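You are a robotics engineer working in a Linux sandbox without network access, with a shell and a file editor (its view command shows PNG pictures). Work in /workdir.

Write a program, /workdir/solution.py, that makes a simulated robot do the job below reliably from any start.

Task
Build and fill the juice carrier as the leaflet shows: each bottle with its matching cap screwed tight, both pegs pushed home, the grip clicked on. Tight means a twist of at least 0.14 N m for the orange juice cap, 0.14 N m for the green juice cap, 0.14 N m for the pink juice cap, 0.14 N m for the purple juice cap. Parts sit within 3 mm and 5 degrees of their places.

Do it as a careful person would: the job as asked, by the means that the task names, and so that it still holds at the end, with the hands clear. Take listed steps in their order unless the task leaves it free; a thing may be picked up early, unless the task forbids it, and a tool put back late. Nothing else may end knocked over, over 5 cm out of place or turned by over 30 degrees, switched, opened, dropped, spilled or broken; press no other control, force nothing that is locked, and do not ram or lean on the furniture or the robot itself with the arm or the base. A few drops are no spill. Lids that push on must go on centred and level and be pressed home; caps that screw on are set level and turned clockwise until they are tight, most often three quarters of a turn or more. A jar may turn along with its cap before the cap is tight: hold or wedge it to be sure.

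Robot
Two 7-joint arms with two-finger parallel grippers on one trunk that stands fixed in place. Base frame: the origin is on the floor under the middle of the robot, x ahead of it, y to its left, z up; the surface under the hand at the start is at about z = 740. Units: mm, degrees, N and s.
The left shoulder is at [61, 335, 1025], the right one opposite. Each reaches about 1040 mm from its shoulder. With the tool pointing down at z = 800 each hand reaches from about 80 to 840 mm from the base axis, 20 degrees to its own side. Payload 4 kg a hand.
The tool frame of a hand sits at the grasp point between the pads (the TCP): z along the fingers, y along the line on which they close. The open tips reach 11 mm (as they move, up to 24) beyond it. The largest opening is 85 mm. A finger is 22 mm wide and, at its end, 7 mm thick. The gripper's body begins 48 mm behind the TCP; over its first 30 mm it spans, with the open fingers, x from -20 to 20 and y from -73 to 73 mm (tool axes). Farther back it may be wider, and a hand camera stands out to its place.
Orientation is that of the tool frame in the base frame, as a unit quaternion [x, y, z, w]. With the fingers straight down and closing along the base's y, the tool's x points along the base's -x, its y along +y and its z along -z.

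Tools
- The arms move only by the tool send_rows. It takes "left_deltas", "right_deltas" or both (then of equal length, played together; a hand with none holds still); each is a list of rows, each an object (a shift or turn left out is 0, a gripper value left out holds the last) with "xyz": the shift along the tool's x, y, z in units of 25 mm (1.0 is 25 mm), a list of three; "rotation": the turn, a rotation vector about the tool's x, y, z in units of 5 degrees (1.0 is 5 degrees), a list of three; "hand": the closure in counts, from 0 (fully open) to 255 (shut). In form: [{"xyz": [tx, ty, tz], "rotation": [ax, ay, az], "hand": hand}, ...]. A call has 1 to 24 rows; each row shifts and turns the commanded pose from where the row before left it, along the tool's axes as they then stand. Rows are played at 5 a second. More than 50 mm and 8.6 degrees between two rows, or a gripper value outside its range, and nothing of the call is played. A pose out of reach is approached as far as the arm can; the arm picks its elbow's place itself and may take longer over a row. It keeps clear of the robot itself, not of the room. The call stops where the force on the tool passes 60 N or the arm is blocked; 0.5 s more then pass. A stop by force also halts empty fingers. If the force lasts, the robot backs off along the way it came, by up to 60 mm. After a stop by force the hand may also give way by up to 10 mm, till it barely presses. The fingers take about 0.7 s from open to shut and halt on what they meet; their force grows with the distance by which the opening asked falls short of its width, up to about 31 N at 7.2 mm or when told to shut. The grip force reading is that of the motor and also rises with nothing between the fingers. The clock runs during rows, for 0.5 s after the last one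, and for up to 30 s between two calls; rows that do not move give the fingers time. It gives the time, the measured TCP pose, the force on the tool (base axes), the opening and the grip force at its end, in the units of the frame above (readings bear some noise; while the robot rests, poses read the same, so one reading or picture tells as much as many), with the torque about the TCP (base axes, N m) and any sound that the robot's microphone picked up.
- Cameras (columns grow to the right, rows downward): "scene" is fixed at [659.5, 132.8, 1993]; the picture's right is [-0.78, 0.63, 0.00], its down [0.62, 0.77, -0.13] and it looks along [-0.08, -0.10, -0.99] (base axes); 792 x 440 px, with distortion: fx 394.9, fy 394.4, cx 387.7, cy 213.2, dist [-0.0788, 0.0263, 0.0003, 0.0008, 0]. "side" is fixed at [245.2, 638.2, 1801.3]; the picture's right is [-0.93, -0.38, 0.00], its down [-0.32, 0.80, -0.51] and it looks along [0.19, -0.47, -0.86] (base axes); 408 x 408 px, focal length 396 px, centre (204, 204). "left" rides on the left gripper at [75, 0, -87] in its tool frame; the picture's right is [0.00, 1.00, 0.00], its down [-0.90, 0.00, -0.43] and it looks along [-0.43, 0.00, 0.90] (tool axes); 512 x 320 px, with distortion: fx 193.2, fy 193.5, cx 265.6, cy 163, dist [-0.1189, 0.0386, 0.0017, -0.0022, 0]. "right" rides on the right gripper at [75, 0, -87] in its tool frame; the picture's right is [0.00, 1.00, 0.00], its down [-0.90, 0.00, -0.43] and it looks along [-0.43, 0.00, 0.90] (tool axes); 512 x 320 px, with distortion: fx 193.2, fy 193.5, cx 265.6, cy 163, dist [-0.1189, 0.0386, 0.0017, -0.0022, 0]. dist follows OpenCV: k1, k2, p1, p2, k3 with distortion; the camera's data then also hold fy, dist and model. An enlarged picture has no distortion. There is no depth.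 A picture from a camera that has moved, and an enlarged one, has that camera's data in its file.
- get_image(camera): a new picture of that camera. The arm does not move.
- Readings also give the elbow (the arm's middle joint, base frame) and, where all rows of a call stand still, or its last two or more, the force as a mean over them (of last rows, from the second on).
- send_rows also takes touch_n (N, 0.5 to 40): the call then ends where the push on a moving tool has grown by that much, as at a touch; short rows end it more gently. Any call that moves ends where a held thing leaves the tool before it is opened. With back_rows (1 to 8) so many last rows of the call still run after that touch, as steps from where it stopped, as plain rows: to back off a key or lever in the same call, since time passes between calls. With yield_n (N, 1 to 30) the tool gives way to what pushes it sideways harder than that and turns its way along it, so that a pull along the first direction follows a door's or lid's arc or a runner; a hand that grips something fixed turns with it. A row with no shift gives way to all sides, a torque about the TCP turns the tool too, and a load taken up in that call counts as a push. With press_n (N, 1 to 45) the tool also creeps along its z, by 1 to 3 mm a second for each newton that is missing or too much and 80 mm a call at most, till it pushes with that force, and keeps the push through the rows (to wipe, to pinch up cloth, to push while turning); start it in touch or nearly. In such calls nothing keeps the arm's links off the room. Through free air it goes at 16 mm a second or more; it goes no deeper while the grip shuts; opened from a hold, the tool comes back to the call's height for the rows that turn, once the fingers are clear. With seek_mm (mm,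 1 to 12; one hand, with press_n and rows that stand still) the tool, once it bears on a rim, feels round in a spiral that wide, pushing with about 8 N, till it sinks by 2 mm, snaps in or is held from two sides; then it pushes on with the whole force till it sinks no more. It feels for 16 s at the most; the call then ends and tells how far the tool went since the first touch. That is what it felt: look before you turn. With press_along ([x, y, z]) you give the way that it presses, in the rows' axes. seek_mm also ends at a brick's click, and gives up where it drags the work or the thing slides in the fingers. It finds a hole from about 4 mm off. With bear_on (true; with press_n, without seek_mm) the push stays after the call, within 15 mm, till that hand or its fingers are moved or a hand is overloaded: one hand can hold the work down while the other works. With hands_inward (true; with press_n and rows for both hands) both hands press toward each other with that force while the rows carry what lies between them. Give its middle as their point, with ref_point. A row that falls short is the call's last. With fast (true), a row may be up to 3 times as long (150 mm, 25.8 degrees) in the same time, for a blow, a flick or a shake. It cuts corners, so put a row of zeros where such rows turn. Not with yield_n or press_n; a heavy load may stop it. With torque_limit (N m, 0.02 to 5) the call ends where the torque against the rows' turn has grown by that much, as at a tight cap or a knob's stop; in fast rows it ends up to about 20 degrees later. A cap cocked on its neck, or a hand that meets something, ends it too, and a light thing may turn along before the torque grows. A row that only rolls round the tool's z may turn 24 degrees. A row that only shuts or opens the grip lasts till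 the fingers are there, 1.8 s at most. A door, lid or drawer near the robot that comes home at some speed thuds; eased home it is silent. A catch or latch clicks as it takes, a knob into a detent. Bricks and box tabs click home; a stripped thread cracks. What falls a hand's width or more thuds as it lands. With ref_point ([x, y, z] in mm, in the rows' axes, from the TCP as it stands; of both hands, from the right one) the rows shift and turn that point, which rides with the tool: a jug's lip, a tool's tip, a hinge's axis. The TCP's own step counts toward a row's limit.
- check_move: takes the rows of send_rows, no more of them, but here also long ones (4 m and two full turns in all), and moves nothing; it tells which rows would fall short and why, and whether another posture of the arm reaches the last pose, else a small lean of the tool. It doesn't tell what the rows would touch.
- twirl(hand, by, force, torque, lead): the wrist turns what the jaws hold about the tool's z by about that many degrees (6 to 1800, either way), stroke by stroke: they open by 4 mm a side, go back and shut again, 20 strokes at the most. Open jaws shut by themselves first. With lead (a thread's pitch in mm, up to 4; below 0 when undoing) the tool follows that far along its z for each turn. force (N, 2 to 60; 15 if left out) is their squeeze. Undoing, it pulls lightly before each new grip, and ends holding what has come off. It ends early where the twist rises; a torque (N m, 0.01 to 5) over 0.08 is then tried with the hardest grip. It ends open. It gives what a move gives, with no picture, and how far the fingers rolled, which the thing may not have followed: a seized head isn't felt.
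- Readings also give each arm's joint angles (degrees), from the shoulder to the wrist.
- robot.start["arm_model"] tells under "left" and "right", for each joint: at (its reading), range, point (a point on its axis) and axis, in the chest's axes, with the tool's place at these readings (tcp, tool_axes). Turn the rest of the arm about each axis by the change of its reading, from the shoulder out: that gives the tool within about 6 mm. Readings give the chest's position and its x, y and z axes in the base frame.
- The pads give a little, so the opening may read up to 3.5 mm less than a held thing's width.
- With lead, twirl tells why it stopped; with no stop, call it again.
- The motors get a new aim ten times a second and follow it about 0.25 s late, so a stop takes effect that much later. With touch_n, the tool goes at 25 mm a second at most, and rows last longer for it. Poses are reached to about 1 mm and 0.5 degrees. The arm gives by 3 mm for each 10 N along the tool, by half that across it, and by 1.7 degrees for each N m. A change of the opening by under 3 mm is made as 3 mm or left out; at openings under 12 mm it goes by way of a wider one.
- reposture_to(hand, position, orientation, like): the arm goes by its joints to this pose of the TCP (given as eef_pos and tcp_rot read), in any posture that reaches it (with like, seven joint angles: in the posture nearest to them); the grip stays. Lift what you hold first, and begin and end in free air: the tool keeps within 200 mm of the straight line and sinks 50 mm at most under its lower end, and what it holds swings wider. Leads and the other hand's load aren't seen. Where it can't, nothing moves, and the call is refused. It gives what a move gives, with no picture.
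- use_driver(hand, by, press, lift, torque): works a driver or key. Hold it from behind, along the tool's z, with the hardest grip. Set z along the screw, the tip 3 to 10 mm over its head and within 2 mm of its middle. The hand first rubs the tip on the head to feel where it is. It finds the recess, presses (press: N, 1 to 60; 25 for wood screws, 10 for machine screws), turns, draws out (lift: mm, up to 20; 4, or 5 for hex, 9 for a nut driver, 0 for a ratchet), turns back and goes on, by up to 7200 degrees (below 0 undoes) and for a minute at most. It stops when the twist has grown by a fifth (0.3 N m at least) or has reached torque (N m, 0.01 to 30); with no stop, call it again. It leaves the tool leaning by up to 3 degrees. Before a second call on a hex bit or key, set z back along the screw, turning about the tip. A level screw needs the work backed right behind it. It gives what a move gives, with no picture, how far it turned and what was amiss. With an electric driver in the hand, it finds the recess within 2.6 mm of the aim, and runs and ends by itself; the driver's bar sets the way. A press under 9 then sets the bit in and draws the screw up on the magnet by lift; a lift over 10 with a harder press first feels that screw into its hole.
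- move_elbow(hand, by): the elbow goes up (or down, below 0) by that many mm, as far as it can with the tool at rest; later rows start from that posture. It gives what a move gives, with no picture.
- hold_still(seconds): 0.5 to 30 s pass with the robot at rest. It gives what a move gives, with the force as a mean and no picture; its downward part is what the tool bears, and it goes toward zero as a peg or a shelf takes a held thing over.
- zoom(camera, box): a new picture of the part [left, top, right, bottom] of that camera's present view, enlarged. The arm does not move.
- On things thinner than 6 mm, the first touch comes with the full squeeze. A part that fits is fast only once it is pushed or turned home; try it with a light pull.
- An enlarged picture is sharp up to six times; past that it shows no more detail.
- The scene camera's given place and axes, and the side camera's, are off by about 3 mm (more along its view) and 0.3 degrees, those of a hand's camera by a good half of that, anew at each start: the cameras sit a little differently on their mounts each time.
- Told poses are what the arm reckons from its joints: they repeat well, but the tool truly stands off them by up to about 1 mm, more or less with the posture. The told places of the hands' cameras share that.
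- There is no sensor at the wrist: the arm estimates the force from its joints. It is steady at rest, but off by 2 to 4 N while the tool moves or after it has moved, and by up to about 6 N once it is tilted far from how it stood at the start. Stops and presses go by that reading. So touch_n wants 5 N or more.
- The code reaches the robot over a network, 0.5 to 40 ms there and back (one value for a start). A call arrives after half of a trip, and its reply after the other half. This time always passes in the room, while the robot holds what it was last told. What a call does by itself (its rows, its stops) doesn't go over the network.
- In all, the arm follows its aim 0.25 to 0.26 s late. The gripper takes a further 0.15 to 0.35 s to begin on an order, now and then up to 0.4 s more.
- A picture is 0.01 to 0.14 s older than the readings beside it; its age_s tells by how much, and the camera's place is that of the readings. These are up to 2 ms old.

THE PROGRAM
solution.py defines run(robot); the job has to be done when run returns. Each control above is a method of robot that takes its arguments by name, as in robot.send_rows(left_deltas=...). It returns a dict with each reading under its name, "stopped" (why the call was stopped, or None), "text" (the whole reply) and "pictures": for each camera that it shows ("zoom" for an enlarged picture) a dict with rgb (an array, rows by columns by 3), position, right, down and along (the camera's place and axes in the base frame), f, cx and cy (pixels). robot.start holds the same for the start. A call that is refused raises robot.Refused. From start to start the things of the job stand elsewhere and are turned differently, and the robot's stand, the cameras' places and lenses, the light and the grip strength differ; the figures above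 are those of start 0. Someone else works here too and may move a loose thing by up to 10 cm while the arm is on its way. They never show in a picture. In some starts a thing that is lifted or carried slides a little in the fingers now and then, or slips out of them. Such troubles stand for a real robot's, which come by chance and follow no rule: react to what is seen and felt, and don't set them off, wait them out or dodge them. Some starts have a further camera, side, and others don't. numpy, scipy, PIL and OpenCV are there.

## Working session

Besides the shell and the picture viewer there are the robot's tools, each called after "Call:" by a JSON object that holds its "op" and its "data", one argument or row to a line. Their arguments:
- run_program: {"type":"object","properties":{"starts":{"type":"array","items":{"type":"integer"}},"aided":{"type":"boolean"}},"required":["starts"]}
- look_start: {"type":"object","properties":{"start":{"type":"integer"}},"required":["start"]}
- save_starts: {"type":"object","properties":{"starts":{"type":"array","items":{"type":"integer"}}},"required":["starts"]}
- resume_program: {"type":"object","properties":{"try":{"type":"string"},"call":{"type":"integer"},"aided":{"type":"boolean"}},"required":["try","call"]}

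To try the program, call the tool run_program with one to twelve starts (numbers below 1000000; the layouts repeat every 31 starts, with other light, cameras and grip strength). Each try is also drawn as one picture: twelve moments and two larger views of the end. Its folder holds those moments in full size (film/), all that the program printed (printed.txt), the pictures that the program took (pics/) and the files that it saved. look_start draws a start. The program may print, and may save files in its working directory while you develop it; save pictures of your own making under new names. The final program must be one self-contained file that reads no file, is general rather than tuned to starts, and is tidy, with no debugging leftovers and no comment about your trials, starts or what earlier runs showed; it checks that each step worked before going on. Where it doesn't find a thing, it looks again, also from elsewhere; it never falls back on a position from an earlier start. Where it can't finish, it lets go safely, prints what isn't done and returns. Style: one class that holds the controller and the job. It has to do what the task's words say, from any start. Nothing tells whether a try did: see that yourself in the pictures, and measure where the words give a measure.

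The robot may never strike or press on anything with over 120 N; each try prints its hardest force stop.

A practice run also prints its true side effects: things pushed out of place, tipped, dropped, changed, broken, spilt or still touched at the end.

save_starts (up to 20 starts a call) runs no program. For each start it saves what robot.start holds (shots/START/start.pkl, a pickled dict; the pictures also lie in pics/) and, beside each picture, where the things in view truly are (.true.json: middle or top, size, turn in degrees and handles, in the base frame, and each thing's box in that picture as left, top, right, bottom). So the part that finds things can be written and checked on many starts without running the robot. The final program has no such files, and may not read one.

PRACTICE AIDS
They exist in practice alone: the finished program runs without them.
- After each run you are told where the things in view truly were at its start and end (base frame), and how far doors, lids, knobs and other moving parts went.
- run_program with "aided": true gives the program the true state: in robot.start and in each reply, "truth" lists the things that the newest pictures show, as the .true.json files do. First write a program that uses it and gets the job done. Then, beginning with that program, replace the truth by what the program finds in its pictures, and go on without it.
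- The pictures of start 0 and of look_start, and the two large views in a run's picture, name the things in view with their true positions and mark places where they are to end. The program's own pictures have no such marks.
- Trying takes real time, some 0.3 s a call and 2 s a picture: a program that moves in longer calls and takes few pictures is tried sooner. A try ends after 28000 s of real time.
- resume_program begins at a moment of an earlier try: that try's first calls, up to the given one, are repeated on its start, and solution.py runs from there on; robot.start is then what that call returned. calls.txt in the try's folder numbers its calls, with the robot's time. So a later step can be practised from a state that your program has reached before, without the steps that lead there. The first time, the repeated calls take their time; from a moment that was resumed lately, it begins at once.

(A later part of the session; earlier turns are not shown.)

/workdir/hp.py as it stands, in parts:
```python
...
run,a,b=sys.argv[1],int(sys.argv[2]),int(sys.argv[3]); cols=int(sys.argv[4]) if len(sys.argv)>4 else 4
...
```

```bash
cd /workdir && cat src/dev.py | sed -n 1,175p
```

```text
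# ================================================================== development only
import pickle, os, time, glob, traceback
TRUE = {"carrier base": "base", "cross divider": "divider", "handle board": "handle", "mango juice bottle": "orange bottle",
        "lime juice bottle": "green bottle", "guava juice bottle": "pink bottle", "grape juice bottle": "purple bottle",
        "orange juice cap": "orange cap", "green juice cap": "green cap", "pink juice cap": "pink cap", "purple juice cap": "purple cap"}

def true_pose(t):
    return frame(t["centre"], t["yaw"]) @ frame((10.25 * (t["name"] == "locking peg"), 0, -t["size"][2] / 2))

def log(*a):
    with open("log.txt", "a") as f: print(*a, file=f)

def slim(view):
    return {k: v for k, v in view.items() if k not in ("tones", "colours", "paints", "vacant", "covers")}

class Dev(CarrierJob):
    n = 0
    ncalls = 0
    stop_before = None
    def call(self, control, **a):
        self.ncalls += 1
        r = super().call(control, **a)
        odd = [l for l in r["text"].split("\n") if not l.startswith(("clock", "left_", "right_", "chest", "picture", "stopped")) and l.strip() and "joints allow" not in l and "stops so far" not in l]
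        if control == "reposture_to": log(f"   [{self.ncalls}] reposture", a["hand"], np.round(a["like"]), r[a["hand"] + "_joint angles"], r["stopped"], odd)
        if control == "twirl": log(f"   [{self.ncalls}] twirl", a["by"], r["stopped"], r.get("fingers rolled"), r[a["hand"] + "_moment"])
        if control == "send_rows":
            hands = [h for h in SIDE if h + "_deltas" in a]
            if len(hands) == 2 or "press_n" in a: log(f"   [{self.ncalls}] press", [(r[h + "_eef_pos"], r[h + "_wrist_force"], r[h + "_moment"][2]) for h in hands])
            if r["stopped"] or odd:
                log(f"   [{self.ncalls}]", str(r["stopped"])[:150].replace("the force on the tool changed by as much as was asked", "TOUCH")[:90], str(odd)[:200], [r[h + "_joint angles"] for h in hands] if "touch_n" not in a else "")
        if r.get("truth") and a.get("camera") == "scene" and control == "get_image": self.truth = r["truth"]
        return r

    def set_gap(self, hand, gap):
        super().set_gap(hand, gap)
        if gap == 0: log(f"   [{self.ncalls}] shut {hand}", self.gap(hand), self.force(hand))

    def lower(self, hand, goal, *a, **k):
        r = super().lower(hand, goal, *a, **k)
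        log(f"   [{self.ncalls}] lower short {r:.1f}", self.force(hand))
        return r

    def squeeze(self, hand, home):
        r = super().squeeze(hand, home)
        log(f"   [{self.ncalls}] squeeze short {r:.1f}")
        return r

    def take(self, hand, name, hold, *a):
        log(f"   take {name} {hand}", tool_numbers(hand, self.pose(name) @ hold["pick"]).round(), posture(hand, self.pose(name) @ hold["pick"]).round())
        super().take(hand, name, hold, *a)

    def watch(self, *a):
        ok = super().watch(*a)
        if not ok: log("!! no observer")
        return ok

    def calibrate(self, hand):
        super().calibrate(hand)
        e = inv(frame(place_of(self.mount[hand]))) @ self.mount_error[hand] @ frame(place_of(self.mount[hand]))
        log("   calibrated", hand, place_of(e).round(1), rotvec_of(e).round(2), place_of(self.pose("base")).round(1))

    def overview(self):
        c = self.ncalls
        v = super().overview()
        self.n += 1
        cv2.imwrite(f"f{self.n:03d}_top.jpg", v["rgb"][:, :, ::-1])
        if not os.path.exists("top.pkl") and not self.built: pickle.dump({"view": slim(v), "truth": getattr(self, "truth", [])}, open("top.pkl", "wb"))
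        self.finds = [f"  f{self.n:03d} top({self.ncalls - c}):"]
        return v

    def found(self, name, view, pose, merit, anywhere):
        old = self.things.get(name)
        if pose is None: return
        d = 999 if old is None else norm(place_of(old) - place_of(pose))
        self.finds.append(f"{'?' * anywhere}{name[:2]}{name.split()[-1][0]} {merit:.2f}" + (f" AT {place_of(pose).round().astype(int).tolist()} {yaw_of(pose):.0f} d{d:.0f}" if d > 6 else ""))

    def survey(self, name):
        self.finds = []
        try: super().survey(name)
        finally:
            log(*self.finds)
            self.tell()

    def tell(self):
        now = {}
        for t in getattr(self, "truth", []):
            k = t["name"]
            while k in now: k += "+"
            now[k] = (*[int(v) for v in t["centre"]], int(t["yaw"]), t.get("tilt"))
        old = getattr(self, "told", {})
        ch = [f"{k} {v}" for k, v in now.items() if k in old and (norm(np.subtract(v[:3], old[k][:3])) > 1.5 or abs(wrap(v[3] - old[k][3])) > 1 or v[4] != old[k][4])]
        if ch: log("  truth:", "; ".join(ch))
        self.told = now

    def picture(self, camera, *a, **k):
        v = super().picture(camera, *a, **k)
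        if camera in SIDE:
            v["grippers"] = [((round(self.gap(camera)), 16), self.tool(camera)), ((round(self.gap(OTHER[camera])),), self.tool(OTHER[camera]))]
        return v

    def draw(self, name, views, res):
        ims = []
        for view in views:
            im = cv2.resize(view["rgb"], None, fx=2, fy=2, interpolation=cv2.INTER_CUBIC).copy()
            for v, P, uv, n, w in res["matches"] if res else []:
                if v is view:
                    q = project(view, apply(res["pose"], P))
                    for a, b, nn, ww in zip(q, uv, n, w):
                        ok = abs((a - b) @ nn) < 1 and ww > 0.01
                        cv2.circle(im, tuple(int(round(t * 16)) for t in (a + 0.5) * 2 - 0.5), 18, (0, 255, 255) if ok else (255, 0, 0), -1, cv2.LINE_AA, 4)
            ims.append(cv2.resize(im, (1024, 640)))
        self.n += 1
        cv2.imwrite(f"f{self.n:03d}_{name.replace(' ', '_')}.jpg", np.hstack(ims)[:, :, ::-1])

    def dump(self, **k):
        with open(f"f{self.n:03d}.pkl", "wb") as f:
            pickle.dump({**k, "views": [slim(v) for v in k["views"]], "things": dict(self.things), "held": dict(self.held), "tools": {h: self.tool(h) for h in SIDE}, "gaps": {h: self.gap(h) for h in SIDE}}, f)

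    def hunted(self, name, views, spot, res):
        if views: self.draw("hunt " + name, views, res)
        self.dump(name=name, views=views, spot=spot, new=res and res["pose"], truth=getattr(self, "truth", []))
        log(f"  f{self.n:03d} HUNT {name} at {spot.round()} views {len(views)}:", res and f"sup {res['support']:.2f}/{res['count']} col {res['share']:.2f} mid {apply(res['pose'], model_of(name)['middle']).round(1)} up {res['pose'][2, :3].round(2)}", f"cpu {time.process_time():.0f}")

    def seen(self, name, views, res):
        self.draw(name, views, res)
        old = self.pose(name)
        self.dump(name=name, views=views, old=old, new=res["pose"])
        who = traceback.extract_stack()[-2].name
        who = traceback.extract_stack()[-4].name if who == "refine" else who
        c = frame(model_of(name)["middle"])
        d = inv(old @ c) @ res["pose"] @ c
        if who == "check_load":
            t = self.tool(next(h for h in SIDE if self.held[h] and self.held[h][0] == name)) @ frame(16 * Z)
            d = inv(t) @ res["pose"] @ inv(old) @ t
        log(f"  f{self.n:03d} {who}{len(views)} {name}: sup {res['support']:.2f}/{res['count']} col {res.get('share', -1):.2f} at {place_of(res['pose']).round(1)} {yaw_of(res['pose']):.1f} d {place_of(d).round(1)} {rotvec_of(d).round(1)}")

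    def state(self):
        s = {k: v for k, v in self.__dict__.items() if k not in ("robot", "lens", "last_tones", "tiles")}
        s["last_tones"], s["tiles"] = None, {}
        s["reading"] = {k: v for k, v in self.reading.items() if k != "pictures"}
        s["lens"] = {c: {**slim(l), "rgb": np.zeros(l["rgb"].shape[:2] + (0,))} for c, l in self.lens.items()}
        return s

    def mark(self, label):
        log(f"== {label} call {self.ncalls} clock {self.reading['clock']} real {time.time() - T0:.0f} cpu {time.process_time():.0f}")
        with open(f"state_{self.reading['clock']:.1f}_{self.ncalls}.pkl", "wb") as f:
            pickle.dump(self.state(), f)

    def attempt(self, title, action):
        self.mark(title)
        if title == self.stop_before: raise SystemExit
        def loud():
            try: action()
            except Exception as e:
                log("!!", title, repr(e))
                if not isinstance(e, (Setback, self.robot.Refused)):
                    log(traceback.format_exc()); raise Setback("BUG " + repr(e))
                raise
        return super().attempt(title, loud)

T0 = time.time()

def make(robot):
    if robot.start["clock"] == 0: return Dev(robot)
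    files = [f for f in glob.glob("/workdir/runs/*/state_*.pkl") if abs(float(f.split("_")[-2]) - robot.start["clock"]) < 6]
    for f in sorted(files, key=lambda f: (round(abs(float(f.split("_")[-2]) - robot.start["clock"])), -os.path.getmtime(f))):
        s = pickle.load(open(f, "rb"))
        if all(norm(np.subtract(s["reading"][k], robot.start[k])) < 3 for k in ("left_eef_pos", "right_eef_pos")):
            job = Dev.__new__(Dev)
            job.__dict__.update(s); job.robot = robot; job.reading.update(robot.start); job.stop_before = None
            log("resumed", f)
            return job
    raise RuntimeError("no state")
```

```bash
cd /workdir && cat src/b_find.py
```

```text
# ------------------------------------------------------------------ finding things

def in_work_area(place):
    return 270 < place[0] < 1060 and abs(place[1]) < 660


def top_view(views, low, high, level, scale):
    """Pictures from one place, redrawn as one that looks straight down on that part of the table."""
    eye = place_of(views[0]["pose"])
    x, y = np.meshgrid(*[np.arange(high[k] - 2 * scale, low[k], -4 * scale) for k in (0, 1)], indexing="ij")
    points, size = np.dstack([x, y, np.full_like(x, level)]), (4 * x.shape[1], 4 * x.shape[0])
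    rgb, known = np.zeros((*size[::-1], 3), np.uint8), np.zeros(size[::-1], bool)
    for view in views:
        local, (height, width) = apply(inv(view["pose"]), points), view["rgb"].shape[:2]
        coarse = [*project(view, points).transpose(2, 0, 1), 2 * local[..., 2] - norm(local[..., :2], axis=2)]
        u, v, ahead = [cv2.resize(values.astype(np.float32), size) for values in coarse]
        inside = (u > 1) & (v > 1) & (u < width - 2) & (v < height - 2) & (ahead > 0)
        part, shared = cv2.remap(view["rgb"], u, v, cv2.INTER_LINEAR), inside & known
        if shared.any():
            part = cv2.transform(part, np.diag(rgb[shared].mean(0) / part[shared].mean(0)))
        rgb, known = np.where(inside[..., None], part, rgb), known | inside
    rgb[~known] = np.median(rgb[::4, ::4][known[::4, ::4]], axis=0)
    return as_view({"rgb": rgb, "position": eye, "right": -Y, "down": -X, "along": -Z,
                    "f": (eye[2] - level) / scale, "cx": (high[1] - eye[1]) / scale, "cy": (high[0] - eye[0]) / scale})


def paint_map(view, paint):
    """How well (0 to 255) each pixel fits a colour."""
    if paint not in view["paints"]:
        worth = 255
        for value, (low, high), soft in zip(view["colours"], paint, (4, 0.08, 0.1)):
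            worth *= (np.minimum(value - low, high - value) / soft + 1).clip(0, 1)
        view["paints"][paint] = worth.astype(np.uint8)
    return view["paints"][paint]


def fill(image, uv, value):
    cv2.fillConvexPoly(image, cv2.convexHull((16 * uv.clip(-1e4, 1e4)).astype(np.int32)), value, cv2.LINE_8, 4)


def blank_out(view, model, pose, margin=2.5):
    """Marks the pixels that show a body as accounted for."""
    for piece in model["pieces"]:
        grown = apply(pose, (piece[:, None] + margin * np.r_[np.eye(3), -np.eye(3)]).reshape(-1, 3))
        if ((grown - place_of(view["pose"])) @ view["pose"][:3, 2]).min() > 5:
            fill(view["vacant"], project(view, grown), 0)


def match(view, parts, pose, reach):
    """Lays the outlines of coloured parts (model, paint, pose in the group) over the picture, up to reach (mm) aside.

    Returns the best score and its pose. The score is the share of the right colours inside less that just outside.
    """
    paints = list({paint: None for _, paint, _ in parts})
    pieces = [(apply(pose @ place, piece), 255 if k in model["bare"] else paints.index(paint) + 1)
              for model, paint, place in parts for k, piece in enumerate(model["pieces"])]
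    corners = np.vstack([points for points, _ in pieces])
    middle = (corners.min(0) + corners.max(0)) / 2
    depths = (corners - place_of(view["pose"])) @ view["pose"][:3, 2]
    pixel, uv = depths.mean() / view["f"], project(view, corners)
    if depths.min() < 30 or np.ptp(uv, axis=0).max() > 1500:
        return -1.0, pose
    halo, reach = int(7 / pixel) + 1, int(reach / pixel)
    low = uv.min(0) - halo - 1
    size = (np.ptp(uv, axis=0) + 2 * halo + 4).astype(int)
    labels = np.zeros(size[::-1], np.uint8)
    for points, label in sorted(pieces, key=lambda piece: piece[0][:, 2].max()):
        fill(labels, project(view, points) - low, label)
    around = (cv2.dilate(labels, np.ones((2 * halo + 1,) * 2)) > 0) & (cv2.dilate(labels, np.ones((3, 3))) == 0)
    painted = max(1, ((labels > 0) & (labels < 255)).sum())
    window = np.array([[1, 0, reach - low[0]], [0, 1, reach - low[1]]]), tuple((size + 2 * reach).tolist())
    score = 0
    for label, paint in enumerate(paints, 1):
        found = cv2.warpAffine(paint_map(view, paint), *window) * cv2.warpAffine(view["vacant"], *window) / 255
        weights = ((labels == label) / painted - around / around.sum()).astype(np.float32)
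        score = score + cv2.matchTemplate(found, weights, cv2.TM_CCORR)
    _, best, _, shift = cv2.minMaxLoc(score)
    return best, frame(point_under(view, project(view, middle) + shift - reach, middle[2]) - middle) @ pose


def settle(view, parts, rest, pose, reach, sweep):
    """Matches a group that rests in that way near the pose, then fits its first part's edges.

    Returns the pose and its merit: 1 for a thing in plain sight, about half of that for a half hidden one.
    """
    pivot = pose @ inv(rest) @ frame(apply(rest, parts[0][0]["middle"]))
    score, pose = max((match(view, parts, moved(pose, pivot, (0, 0, 0, 0, 0, angle)), reach)
                       for angle in {-sweep, 0, sweep}), key=rank)
    result = fit(parts[0][0], pose, [view], (reach / 5, reach / 5, 0.05, 0.01, 0.01, 0.01 + sweep),
                 frame(place_of(pose)), [(model, pose @ place) for model, _, place in parts[1:]])
    return result["pose"], score * (0.1 + 1.1 * result["support"])


def search(view, parts, rest, yaws):
    """Pose and merit of the best match anywhere on the table, for a group that rests at that height and lean."""
    corners = apply(rest, np.vstack([apply(place, model["corners"]) for model, _, place in parts]))
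    middle, size = (corners.min(0) + corners.max(0)) / 2, norm(np.ptp(corners, axis=0)[:2])
    pixels = size * view["f"] / (view["pose"][2, 3] - middle[2])
    mass = np.max([paint_map(view, paint) for _, paint, _ in parts], 0) * view["vacant"] / 255
    inner, outer = [cv2.blur(cv2.blur(mass, (n, n)), (n, n)) for n in (int(0.4 * pixels) | 1, int(pixels) | 1)]
    contrast, best, tried = inner - outer, (rest, 0.0), 0
    while best[1] < 0.7 and tried < 5 and contrast.max() > 0.06:
        peak = cv2.minMaxLoc(contrast)[3]
        cv2.circle(contrast, peak, int(0.6 * pixels) + 1, 0, -1)
        place = point_under(view, peak, middle[2])
        if in_work_area(place):
            tried += 1
            score, pose = max((match(view, parts, frame(place, yaw) @ frame(-middle) @ rest, 10 + size / 5)
                               for yaw in yaws), key=rank)
            if score > 0.75 * best[1]:
                found = settle(view, parts, rest, pose, 8 + size / 25, np.ptp(yaws[:2]) / 3)
                best = max(best, found, key=lambda found: found[1])
    return best


def paint_share(view, model, paint, pose, others):
    """How much of what the picture should show of a body has its colour. Pixels that are accounted for count less."""
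    points = apply(pose, 0.9 * model["skin"] + 0.1 * model["middle"])
    uv = project(view, points)
    shown = (uv > 0).all(1) & (uv < view["rgb"].shape[1::-1]).all(1)
    shown[shown] = unhidden(points[shown], place_of(view["pose"]), [*others, *view["covers"]])
    worth = paint_map(view, paint) * (0.3 + 0.7 * view["vacant"]) / 255
    return sample(worth, uv[shown][None]).mean() if shown.any() else 0.0


def colour_cloud(views, paint, grid, others, holes):
    """For each point of the grid, how far the pictures speak for (1) or against (-2) a thing of that colour there.

    Holes in the colour up to that size (mm), as print and labels leave them, count as coloured.
    """
    cloud, points = np.zeros(grid.shape[:3]), grid.reshape(-1, *grid.shape[2:])
    for view in views:
        eye, size = place_of(view["pose"]), view["rgb"].shape[1::-1]
        scale = view["f"] / norm(points.mean((0, 1)) - eye)
        known = skins([*others, *view["covers"]])
        uv = project(view, known).round().astype(int)
        inside = (uv >= 0).all(1) & (uv < size).all(1) & ((known - eye) @ view["pose"][:3, 2] > 20)
        depth = np.full(size[::-1], 1e4, np.float32)
        np.minimum.at(depth, tuple(uv[inside].T[::-1]), norm(known[inside] - eye, axis=1))
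        depth = cv2.erode(depth, np.ones((int(7 * scale) | 1,) * 2))
        uv = project(view, points)
        shown = (uv > 0).all(2) & (uv < size).all(2) & (norm(points - eye, axis=2) < sample(depth, uv) + 5)
        found = paint_map(view, paint).astype(np.float32) / 255
        own = cv2.morphologyEx(found * view["vacant"], cv2.MORPH_OPEN, np.ones((5, 5)))
        filled = cv2.morphologyEx(own, cv2.MORPH_CLOSE, np.ones((int(holes * scale) | 1,) * 2))
        worth = np.max([3 * own - 2, 2.6 * filled - 2, 2.15 * found - 2], 0)
        cloud += np.where(shown, sample(worth, uv), -0.1).reshape(cloud.shape) / len(views)
    return cloud


def cloud_poses(model, cloud, grid):
    """Different poses in which the model fills the cloud's brightest part, the best first."""
    rng, count, step = np.random.default_rng(0), 240, grid[1, 0, 0, 0] - grid[0, 0, 0, 0]
    points = rng.permutation(model["skin"])[:160] - model["middle"]
    radius = norm(points, axis=1).max()
    bright = gaussian_filter(cloud.clip(0), 1.5).ravel() ** 4 + 1e-12
    places = grid.reshape(-1, 3)[rng.choice(cloud.size, count, p=bright / bright.sum())]
    square = Rotation.create_group("O")[rng.integers(24, size=count)]
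    turns = (Rotation.from_rotvec(np.outer(rng.uniform(0, 2 * np.pi, count), Z)) * square).as_matrix()
    for blur, stride in ((3, 0.5), (2, 0.3), (1.2, 0.15), (0.7, 0.06), (0.5, 0.03)):
        table = gaussian_filter(cloud, blur)
        for _ in range(5):
            scale = stride * np.r_[0, rng.uniform(0.1, 1, 15)][:, None]
            spins = rng.standard_normal((count, 16, 3)) * scale * rng.choice((0.1, 1), (count, 16, 3))
            tried = Rotation.from_rotvec(spins.reshape(-1, 3)).as_matrix().reshape(count, 16, 3, 3) @ turns[:, None]
            spots = places[:, None] + radius / 2 * scale * rng.standard_normal((count, 16, 3))
            index = (points @ tried.swapaxes(2, 3) + spots[:, :, None] - grid[0, 0, 0]) / step
            scores = map_coordinates(table, np.moveaxis(index, -1, 0), order=1, cval=-1).mean(2) - 0.002 * spots[..., 2]
            best = np.arange(count), scores.argmax(1)
            turns, places = tried[best], spots[best]
    poses, edges, outline = [], cKDTree(model["edges"][:, 0]), np.vstack([model["corners"], model["edges"][::5, 0]])
    for k in np.argsort(-scores[best]):
        pose = frame(places[k])
        pose[:3, :3] = turns[k]
        pose = pose @ frame(-model["middle"])
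        if all(edges.query(apply(inv(other) @ pose, outline))[0].max() > 2.6 for other in poses):
            poses.append(pose)
        if len(poses) == 14:
            break
    return poses


def can_lie(model, pose, others, table):
    """Whether a body at that pose touches the table or another body, and is sunk in nothing but a bottle's neck."""
    points = apply(pose, model["skin"])
    depths, necks = [points[:, 2] - table], []
    for body, place in others:
        local = apply(inv(place), points)
        for k, planes in enumerate(body["planes"]):
            (necks if k in body["bare"] else depths).append((local @ planes[:, :3].T + planes[:, 3]).max(1))
    return np.min(depths + necks) < 6 and depths[0].min() > -4 and (np.min(depths, 0) < -2).mean() < 0.06


def locate(model, paint, views, spot, others, table):
    """Fits a body that lies in any way near the spot to pictures from several sides."""
    radius = norm(model["bounds"][1] - model["middle"])
    step, top = (radius + 50) / 36, max(table + 140, spot[2]) + radius
    across, heights = step * np.arange(-36, 37), np.arange(table - 3 * step, top, step)
    grid = np.stack(np.meshgrid(spot[0] + across, spot[1] + across, heights, indexing="ij"), -1)
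    cloud = np.where(grid[..., 2] > table - step, colour_cloud(views, paint, grid, others, 0.65 * radius), -1)
    others = [(body, pose) for body, pose in others if norm(apply(pose, body["skin"]) - spot, axis=1).min() < 300]

    def refined(pose):
        for shift in (2.5, 1):
            result = fit(model, pose, views, [shift] * 3 + [min(8, 90 * shift / radius)] * 3,
                         pose @ frame(model["middle"]), others)
            pose = result["pose"]
        # Each picture is judged by itself, as the camera's place is only known to a millimetre.
        singles = [fit(model, pose, [view], (0.9, 0.9, 0.9, 0.1, 0.1, 0.1), others=others) for view in views]
        result["support"] = sum(single["support"] * single["count"] for single in singles) / max(1, result["count"])
        result["share"] = np.mean([paint_share(view, model, paint, pose, others) for view in views])
        result["merit"] = (result["support"] - 0.45) * result["share"] * result["count"]
        return result

    results = [refined(pose) for pose in cloud_poses(model, cloud, grid)]
    first = max(results, key=lambda result: result["merit"])["pose"]
    results += [refined(first @ about(model["middle"], turn(rotvec))) for rotvec in (90 * X, 180 * X, 270 * X, 180 * Z)]
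    return max((result for result in results if can_lie(model, result["pose"], others, table)),
               key=lambda result: result["merit"], default=None)


def at_rest(model, pose, table):
    """The pose laid flat on the table, if it is so but for the error of measuring."""
    normals = ConvexHull(apply(pose, model["corners"])).equations[:, :3]
    flat = about(apply(pose, model["middle"]), swing(normals[normals[:, 2].argmin()], -Z)) @ pose
    flat = frame((table - apply(flat, model["corners"])[:, 2].min()) * Z) @ flat
    return flat if norm(apply(flat - pose, model["corners"]), axis=1).max() < 3.5 else pose


def reads_upright(views, pose):
    """Whether the print on a green slat is the right way up: the gap between its words is then right of the middle."""
    sights = [unit(apply(inv(pose), place_of(view["pose"])))[1] for view in views]
    view, side = views[np.abs(sights).argmax()], np.sign(max(sights, key=abs))
    strips = [apply(pose, box(sign * side * np.arange(2.5, 8), (3 * side,), (14.5, 15.5))) for sign in (1, -1)]
    left, right = sample(view["tones"], project(view, strips))[..., 0].mean(1)
    return left > right


def rolled_right(model, views, pose, others):
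    """The pose of the grip, rolled about its length so that the U of its ends has one even tone in the pictures."""
    line = np.array([(0, y, z) for y, z in itertools.product(np.linspace(-6.8, 6.8, 9), np.linspace(2, 18, 9))
                     if abs(y) > 6 or z > 17])
    axes, options = pose @ frame(model["middle"]), []
    for roll in (0, 90, 180, 270):
        rolled, unevenness, support = moved(pose, axes, (0, 0, 0, roll, 0, 0)), 0.01, 0
        for view in views:
            result = fit(model, rolled, [view], (0.9, 0.9, 0.9, 2, 0.1, 0.1), axes, others)
            facing = unit(apply(inv(result["pose"]), place_of(view["pose"])))[0]
            uv = project(view, apply(result["pose"], line + np.sign(facing) * model["bounds"][1, 0] * X))
            unevenness += max(0, abs(facing) - 0.3) * sample(view["tones"], uv[None])[..., 0].std()
            support += result["support"]
        options.append((np.log(unevenness) - support, rolled))
    return min(options, key=rank)[1]
```

```bash
cd /workdir && awk '/^== orange bottle/{p=1} p' runs/057_start99999/log.txt | cut -c1-230 | head -70; cat runs/05[0-7]_*/log.txt | grep -oE ' bab [-0-9.]+' | awk '{printf "%.1f\n",$2}' | sort | uniq -c | tr '\n' ' '; echo; cat runs/05[0-7]_*/log.txt | grep -oE ' rar [-0-9.]+' | awk '{printf "%.1f\n",$2}' | sort | uniq -c | tr '\n' ' '
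```

```text
== orange bottle call 291 clock 594.7 real 461 cpu 41
  f080 top(6): lel 0.49 bab 0.84 rar 0.67 puc 0.95 pic 1.09 orc 1.07 grc 0.93 orb 0.71 grb 0.68 pe1 0.81 pe2 0.94 grg 0.65 ?lel 0.49
   take orange bottle right [ 563. -139.  866.   -0.    0. -227.] [ 21.  41.   0.  82.   0.  57. -69.]
  f081 inspect1 orange bottle: sup 0.80/166 col 0.47 at [ 562.8 -140.4  740. ] 11.6 d [-1.  -1.6 -0. ] [ 0.  -0.  -1.2]
   [303] shut right 28.8 [ 1.8 -1.4 -0.1]
   [305] stopped in row 15 (right hand): the held thing left the tool; the commanded pose is now th [] [[44.6, 30.6, 10.7, 80.1, -2.0, 67.9, 1.9]]
  f082 misfit1 base: sup 0.67/455 col 0.44 at [440.9   1.5 739.6] 105.2 d [-0.9 -0.1  0.5] [-0. -0.  0.]
  f083 misfit1 orange bottle: sup 0.50/66 col 0.44 at [482.1 -19.6 751.2] 105.2 d [ 1.3 -1.8 -0.4] [ 0.7  0.5 -0. ]
== green bottle call 308 clock 632.3 real 485 cpu 43
  f084 top(5): lel 0.49 bab 0.39 rar 0.67 puc 0.95 pic 1.09 orc 1.07 grc 0.94 grb 0.69 pe1 0.82 pe2 0.96 grg 0.65 ?lel 0.49 ?bab 0.39
   take green bottle right [ 678. -298.  866.   -0.   -0. -232.] [  3.  51.   0.  61.   0.  68. -56.]
  f085 inspect1 green bottle: sup 0.76/172 col 0.57 at [ 676.7 -298.3  740. ] 68.3 d [-0.6  1.2  0. ] [ 0.  -0.   0.5]
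   [319] shut right 28.8 [ 0.4 -1.  -1.6]
   [323] reposture right [ 43.  34.   0.  42.   0. 104.  15.] [42.1, 33.9, 0.5, 42.3, -0.3, 103.9, 15.9] None []
!! green bottle RuntimeError('the right hand did not get to its goal')
== drawing back call 324 clock 668.9 real 514 cpu 45
  f086 top(5): lel 0.49 bab 0.40 rar 0.67 puc 0.95 pic 1.13 orc 1.07 grc 0.94 pe1 0.82 pe2 0.94 grg 0.65 ?lel 0.49 ?bab 0.40
  f087 check_load1 green bottle: sup 0.51/148 col -1.00 at [ 553.4 -447.4  766.2] 60.2 d [-0.2  0.1 -1.3] [-0.3 -1.1 -0.1]
   [334] lower short 1.5 [-0.6 -1.3  1. ]
== green bottle call 336 clock 692.3 real 541 cpu 47
  f089 HUNT green bottle at [ 555. -457.  760.] views 3: sup 0.73/618 col 0.66 mid [ 553.4 -450.1  799. ] up [-0.01  0.    1.  ] cpu 55
  f088 top(3): lel 0.49 bab 0.39 rar 0.67 puc 0.95 pic 1.13 orc 1.07 grc 0.93 pe1 0.82 pe2 0.94 grg 0.64 ?lel 0.49 ?bab 0.39
   take green bottle right [ 553. -450.  866.   -0.    0. -238.] [-13.  37.   0.  90.   0.  54. -45.]
  f090 inspect1 green bottle: sup 0.78/170 col 0.55 at [ 553.6 -449.7  739.9] 62.4 d [ 0.4  0.1 -0.1] [ 0.  -0.   0.6]
   [352] shut right 28.8 [-0.3 -1.8  0. ]
   [357] reposture right [ 43.  35.   0.  40.   0. 105.  15.] [42.0, 34.9, 0.0, 40.6, -0.1, 104.6, 15.9] None []
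!! green bottle RuntimeError('the right hand did not get to its goal')
== drawing back call 358 clock 745.5 real 587 cpu 55
  f091 top(5): lel 0.49 bab 0.45 rar 0.67 puc 0.95 pic 1.13 orc 1.07 grc 0.93 pe1 0.81 pe2 0.96 grg 0.64 ?lel 0.49 ?bab 0.45
  f092 check_load1 green bottle: sup 0.67/143 col -1.00 at [ 550.1 -439.3  763.3] 60.3 d [ 1.3 -0.3  4. ] [ 0.2 -5.8 -0. ]
   [368] stopped in row 6 (right hand): TOUCH; the commanded pose now lies on the row's line, as fa [] 
   [368] lower short 1.7 [-0.2 -0.9 -4.6]
== green bottle call 370 clock 768.3 real 610 cpu 57
  f094 HUNT green bottle at [ 558. -457.  760.] views 3: sup 0.75/589 col 0.70 mid [ 555.8 -450.4  799.1] up [-0.   -0.01  1.  ] cpu 64
  f093 top(3): lel 0.49 bab 0.46 rar 0.67 puc 0.95 pic 1.09 orc 1.07 grc 0.94 pe1 0.81 pe2 0.96 grg 0.64 ?lel 0.49 ?bab 0.46
   take green bottle right [ 556. -450.  866.   -0.    0. -267.] [-13.  37.   0.  89.   0.  54. -74.]
  f095 inspect1 green bottle: sup 0.79/166 col 0.52 at [ 555.5 -449.9  739.8] 64.3 d [ 0.3  0.5 -0.2] [-0. -0.  1.]
   [385] shut right 28.8 [ 1.3 -1.8 -0.9]
   [390] reposture right [ 43.  35.   0.  40.   0. 105.  15.] [41.5, 35.0, -1.3, 40.3, 0.8, 104.8, 15.1] None []
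!! green bottle RuntimeError('the right hand did not get to its goal')
== drawing back call 391 clock 820.4 real 652 cpu 65
  f096 top(5): lel 0.49 bab 0.47 rar 0.67 puc 0.95 pic 1.11 orc 1.07 grc 0.94 pe1 0.81 pe2 0.98 grg 0.64 ?lel 0.49 ?bab 0.47
  f097 check_load1 green bottle: sup 0.56/64 col -1.00 at [ 541.2 -424.   775.4] 89.9 d [ 4.5 -0.  -4.8] [  0.  -18.4   0. ]
   [401] stopped in row 5 (right hand): TOUCH; the commanded pose now lies on the row's line, as fa [] 
   [401] lower short 7.8 [-1.2 -1.2 -4.3]
== green bottle call 403 clock 844.3 real 678 cpu 67
  f099 HUNT green bottle at [ 567. -481.  760.] views 3: sup 0.68/530 col 0.64 mid [ 565.  -473.2  799.7] up [-0.  0.  1.] cpu 75
  f098 top(3): lel 0.49 bab 0.47 rar 0.67 puc 0.95 pic 1.13 orc 1.07 grc 0.93 pe1 0.81 pe2 0.98 grg 0.65 ?lel 0.49 ?bab 0.47
   take green bottle right [ 565. -473.  866.   -0.   -0. -101.] [-15.  39.   0.  86.   0.  55.  94.]
  f100 inspect1 green bottle: sup 0.78/182 col 0.52 at [ 565.5 -473.2  740.2] -100.6 d [-0.   0.6  0.2] [-0.   0.   0.3]
   [418] shut right 28.0 [ 1.7  0.2 -0.1]
   [423] reposture right [ 42.  35.   0.  40.   0. 105.  15.] [41.9, 34.6, 0.1, 41.1, 0.0, 104.3, 15.5] None []
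!! green bottle RuntimeError('the right hand did not get to its goal')
== drawing back call 424 clock 896.2 real 719 cpu 75
  f101 top(5): lel 0.49 bab 0.46 rar 0.67 puc 0.95 pic 1.11 orc 1.07 grc 0.94 pe1 0.81 pe2 0.92 grg 0.64 ?lel 0.49 ?bab 0.46
  f102 check_load1 green bottle: sup 0.85/144 col -1.00 at [ 551.6 -444.5  769. ] 120.2 d [-0.1 -0.3 -3.3] [-0.2 -3.3 -0.1]
   [434] lower short 0.2 [ 1.3 -1.6 -3.4]
== green bottle call 436 clock 919.0 real 743 cpu 77
  f104 HUNT green bottle at [ 555. -456.  760.] views 3: sup 0.42/553 col 0.68 mid [ 553.4 -447.6  798.8] up [-0.   -0.01  1.  ] cpu 85
  f105 HUNT green bottle at [ 555. -450.  780.] views 3: sup 0.65/523 col 0.76 mid [ 554.8 -449.7  798.9] up [ 0.01 -0.    1.  ] cpu 93
  f103 top(3): lel 0.49 bab 0.46 rar 0.67 puc 0.95 pic 1.11 orc 1.07 grc 0.94 pe1 0.81 pe2 0.90 grg 0.65 ?lel 0.49 ?bab 0.46
   take green bottle right [ 555. -450.  866.    0.   -0. -240.] [-13.  37.   0.  89.  -0.  54. -47.]
  f106 inspect1 green bottle: sup 0.80/181 col 0.57 at [ 554.7 -449.3  740.2] -59.3 d [-0.4  0.1  0.2] [ 0.  -0.   0.9]
   [457] shut right 28.0 [ 0.1  0.1 -0.6]
   [462] reposture right [ 43.  35.   0.  40.   0. 105.  15.] [42.2, 34.7, -0.3, 40.8, 0.5, 104.5, 15.7] None []
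!! green bottle RuntimeError('the right hand did not get to its goal')
== drawing back call 463 clock 993.3 real 806 cpu 94
  f107 top(4): lel 0.49 bab 0.46 rar 0.67 puc 0.95 pic 1.09 orc 1.07 grc 0.94 pe1 0.81 pe2 0.91 grg 0.65 ?lel 0.49 ?bab 0.46
  f108 check_load1 green bottle: sup 0.51/143 col -1.00 at [ 546.8 -449.1  768.9] -0.5 d [ 0.2  0.1 -2.5] [ 0.1 -5.1  0.1]
   [472] lower short 0.7 [ 0.3 -1.3 -5.2]
      3 -0.0       1 -0.1      14 0.1       1 0.2      18 0.3      11 0.4      21 0.5      39 0.6     158 0.7     115 0.8      46 0.9      58 1.0      75 1.1       6 1.2 
      2 0.4      47 0.5     257 0.6     164 0.7      71 0.8      25 0.9 
```

```bash
cd /workdir && cat hp.py; python3 - <<'EOF'
import cv2, numpy as np, glob
d="runs/057_start99999/"
a=cv2.imread(glob.glob(d+"f082_*")[0]); b=cv2.imread(glob.glob(d+"f083_*jpg")[0]); t=cv2.imread(d+"f084_top.jpg"); t0=cv2.imread(d+"f080_top.jpg")
print(a.shape,b.shape,t.shape)
c=[cv2.resize(x[520:780,430:846],(1024,640),interpolation=cv2.INTER_CUBIC) for x in (t0,t)]
cv2.imwrite("tmp/v.png", cv2.resize(np.vstack([np.hstack([a,b]),np.hstack(c)]),None,fx=0.75,fy=0.75))
EOF
sed -n 303,308p runs/057_start99999/calls.txt | cut -c1-200
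```

```text
"""hp.py run first last [cols]: the hand pictures with those numbers"""
import sys,glob,json,numpy as np,cv2
run,a,b=sys.argv[1],int(sys.argv[2]),int(sys.argv[3]); cols=int(sys.argv[4]) if len(sys.argv)>4 else 4
ims=[]; w=1400//cols; h=w*5//8
for f in sorted(glob.glob(f'runs/{run}/pics/*.json')):
    d=json.load(open(f)); n=int(f.split('/')[-1].split('_')[0])
    if d['position'][2]>1400 or not a<=n<=b: continue
    im=cv2.resize(cv2.imread(f[:-4]+'png'),(w,h),interpolation=cv2.INTER_AREA); cv2.putText(im,str(n),(4,16),0,0.6,(0,255,255),2); ims.append(im)
print(len(ims)); ims=ims[:cols*5]
while len(ims)%cols: ims.append(np.zeros_like(ims[0]))
cv2.imwrite('tmp/hp.png',np.vstack([np.hstack(ims[k:k+cols]) for k in range(0,len(ims),cols)]))
(640, 1024, 3) (640, 1024, 3) (840, 1280, 3)
303 624.0 s send_rows
304 625.3 s send_rows
305 629.5 s send_rows
306 630.8 s send_rows
307 632.3 s send_rows
308 632.3 s zoom
```

View /workdir/tmp/v.png

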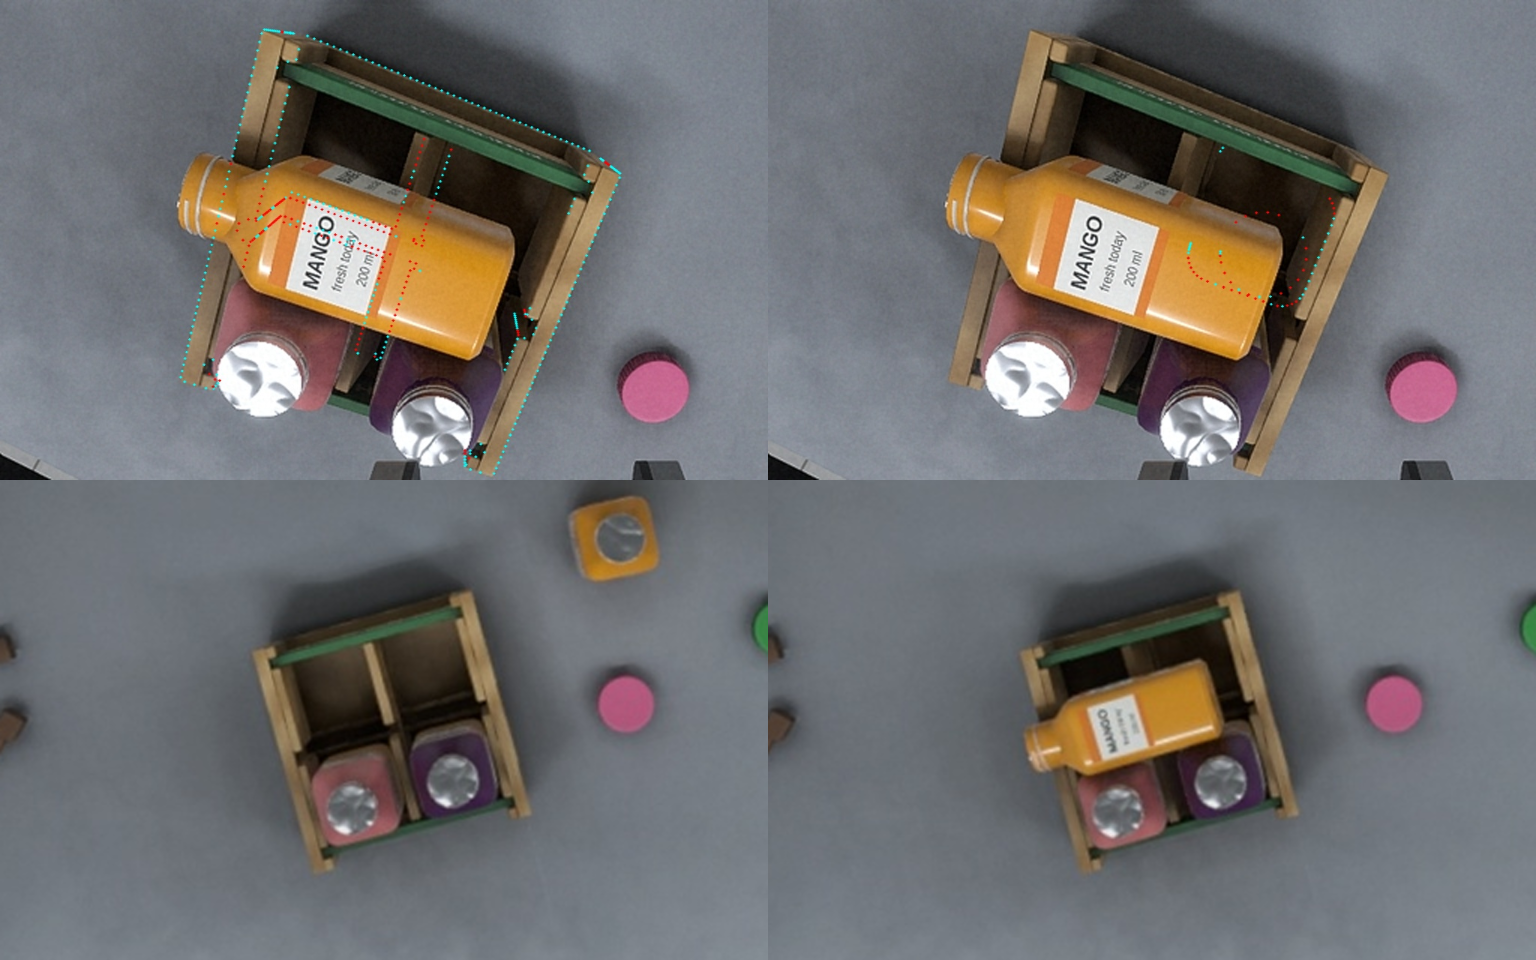

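```bash
cd /workdir && cat hunts.py; sed -n '/^def fit(/,/^def [a-z_]*(.*$/p' src/a_core.py | head -90; sed -n '/^def fit_twice/,$p' src/a_core.py; grep -H 'HUNT' runs/055_*/log.txt | grep -E 'slat|bottle|divider' | cut -c1-170 | head -30
```

```text
import sys,glob,pickle,time,os
os.environ['OMP_NUM_THREADS']='1'; os.environ['OPENBLAS_NUM_THREADS']='1'
from t16 import *
from multiprocessing import Pool
REV={v:k for k,v in TRUE.items()}
def cases():
    out=[]
    for f in sorted(glob.glob('runs/03[4-9]_*/f*_hunt_*.jpg')+glob.glob('runs/04*_*/f*_hunt_*.jpg')):
        out.append(f[:f.index('_hunt_')]+'.pkl')
    return out
def one(f):
    cv2.setNumThreads(1)
    d=pickle.load(open(f,'rb')); name=d['name']; views=[revive(v) for v in d['views']]
    tn=REV.get(name) or {'peg':'locking peg'}.get(kind_of(name),sort_of(name))
    tr=[np.array(t['centre'],float) for t in d['truth'] if t['name']==tn]
    near=min(tr,key=lambda c:norm(c-d['spot'])) if tr else None
    for v in views:
        for o,p in d['things'].items():
            if paint_of(o)==paint_of(name): blank_out(v,model_of(o),p)
    t=time.time()
    r=locate(model_of(name),paint_of(name),views,d['spot'],[(model_of(o),p) for o,p in d['things'].items()],TABLE)
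    s=f"{f[5:]:24s} {name:14s} off {norm(near[:2]-d['spot'][:2]) if tr else -1:4.0f} "
    if r:
        if name=='grip': r['pose']=rolled_right(MODELS[name],views,r['pose'],[(model_of(o),p) for o,p in d['things'].items()])
        mid=apply(r['pose'],model_of(name)['middle'])
        s+=f"sup {r['support']:.2f}/{r['count']:4d} col {r["share"]:.2f} M {r["merit"]/max(80,r["count"]):.2f} err {norm(mid-near) if tr else -1:5.1f} up {r['pose'][2,:3].round(2)}"
    return s+f" {time.time()-t:.0f}s"
if __name__=='__main__':
    C=[c for c in cases() if all(a in c+pickle.load(open(c,"rb"))["name"] for a in sys.argv[1:])]
    with Pool(2) as p:
        for s in p.imap(one,C): print(s,flush=True)
def fit(model, pose, views, spread, axes=None, others=()):
    """The pose near the given one at which the model's edges lie on the pictures' edges.

    spread is the expected error, as shifts and turns in the given axes (the body's own if left out).
    The result's support is the share of the edges that were found; weakest is that share in the worst picture.
    """
    axes = pose if axes is None else axes
    spread = np.asarray(spread, float)
    rng = np.random.default_rng(0)
    state = np.zeros(6)
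    for scatter in (1.0, 0.3, 0.0, 0.0):
        now = moved(pose, axes, state * spread)
        nudges = [moved(pose, axes, (state + 0.01 * e) * spread) @ inv(now) for e in np.eye(6)]
        parts = []
        for view in views:
            point, along = visible_edges(view, model, now, others)
            if len(point):
                uv = project(view, point)
                flow = np.stack([project(view, apply(nudge, point)) - uv for nudge in nudges], 2) / 0.01
                parts.append((view, point, along, flow))
        if sum(len(part[1]) for part in parts) < 12:
            return {"pose": pose, "support": 0.0, "weakest": 0.0, "count": 0, "matches": []}
        reach = int(min(70, 6 + 2.5 * scatter * max(norm(part[3], axis=(1, 2)).mean() for part in parts)))
        probes = [edge_profiles(view, point, along, reach) for view, point, along, _ in parts]
        flow = np.vstack([np.einsum("nk,nkj->nj", probe[1], part[3]) for probe, part in zip(probes, parts)])
        strength = np.vstack([probe[2] for probe in probes])
        step = best_step(flow, strength, state, scatter, rng) if scatter else np.zeros(6)
        for window in (2.0, 1.5, 1.0, 1.0, 1.0):
            found, worth = nearest_peaks(strength, flow @ step, window)
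            weight = 0.5 * worth ** 2 / (1 + ((found - flow @ step) / (0.7 * window)) ** 2) ** 2
            step = np.linalg.solve(flow.T @ (flow * weight[:, None]) + np.eye(6), flow.T @ (weight * found) - state)
        state = state + step
    hit = (np.abs(found - flow @ step) < 1.0) & (worth > 0.25)
    cuts = np.cumsum([len(part[1]) for part in parts])[:-1]
    matches = [(part[0], apply(inv(now), part[1]), probe[0] + f[:, None] * probe[1], probe[1], w)
               for part, probe, f, w in zip(parts, probes, np.split(found, cuts), np.split(weight, cuts))]
    weakest = min([some.mean() for some in np.split(hit, cuts) if len(some) > 25], default=hit.mean())
    return {"pose": moved(pose, axes, state * spread), "support": hit.mean(), "weakest": weakest, "count": len(hit),
            "matches": matches}


def fit_twice(model, pose, views, near, far, axes=None, others=(), rivals=()):
def fit_twice(model, pose, views, near, far, axes=None, others=(), rivals=()):
    """The fit with the near spread, unless one with the far spread is clearly better.

    Where the near fit is weak, the far one also starts from the rival poses.
    """
    near = fit(model, pose, views, near, axes, others)
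    starts = [pose, *rivals] if near["support"] < 0.72 else [pose]
    far = max((fit(model, start, views, far, axes, others) for start in starts), key=operator.itemgetter("support"))
    return far if far["support"] > near["support"] + 0.12 else near
runs/055_start54595/log.txt:  f025 HUNT plain slat 1 at [366.  27. 760.] views 3: sup 0.42/595 col 0.35 mid [398.6  23.1 791.1] up [ 0.45 -0.82 -0.34] cpu 27
runs/055_start54595/log.txt:  f026 HUNT plain slat 1 at [360.   3. 780.] views 3: sup 0.39/468 col 0.53 mid [378.6  10.4 789.4] up [-0.36  0.89 -0.27] cpu 35
runs/055_start54595/log.txt:  f028 HUNT plain slat 1 at [360.   3. 780.] views 3: sup 0.50/435 col 0.30 mid [407.4  36.4 760.3] up [-0.06 -1.    0.  ] cpu 47
runs/055_start54595/log.txt:  f030 HUNT plain slat 1 at [360.   3. 780.] views 3: sup 0.38/433 col 0.53 mid [397.   42.1 798. ] up [-0.55  0.84 -0.02] cpu 57
runs/055_start54595/log.txt:  f032 HUNT plain slat 1 at [360.   3. 780.] views 3: sup 0.39/565 col 0.42 mid [395.8  41.8 798.8] up [ 0.67 -0.72 -0.15] cpu 69
runs/055_start54595/log.txt:  f034 HUNT plain slat 1 at [360.   3. 780.] views 3: sup 0.36/621 col 0.53 mid [400.8   8.7 798.8] up [ 0.38 -0.87 -0.32] cpu 81
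runs/055_start54595/log.txt:  f036 HUNT plain slat 1 at [360.   3. 780.] views 3: sup 0.44/610 col 0.52 mid [409.9   6.4 799.3] up [-0.39  0.78 -0.49] cpu 92
runs/055_start54595/log.txt:  f038 HUNT plain slat 1 at [360.   3. 780.] views 3: sup 0.38/546 col 0.41 mid [395.9  27.3 787.8] up [ 0.37  0.41 -0.83] cpu 103
runs/055_start54595/log.txt:  f040 HUNT plain slat 1 at [360.   3. 780.] views 3: sup 0.30/534 col 0.30 mid [418.7  23.1 760.1] up [ 0.06 -1.   -0.06] cpu 114
runs/055_start54595/log.txt:  f042 HUNT plain slat 1 at [360.   3. 780.] views 3: sup 0.36/538 col 0.41 mid [393.1  28.6 789.3] up [ 0.41 -0.39 -0.82] cpu 124
runs/055_start54595/log.txt:  f044 HUNT plain slat 1 at [360.   3. 780.] views 3: sup 0.37/420 col 0.52 mid [370.3   9.4 786.2] up [0.25 0.85 0.47] cpu 133
runs/055_start54595/log.txt:  f046 HUNT plain slat 1 at [360.   3. 780.] views 3: sup 0.30/598 col 0.30 mid [415.9  21.7 762.1] up [-0.04 -0.99 -0.13] cpu 142
```

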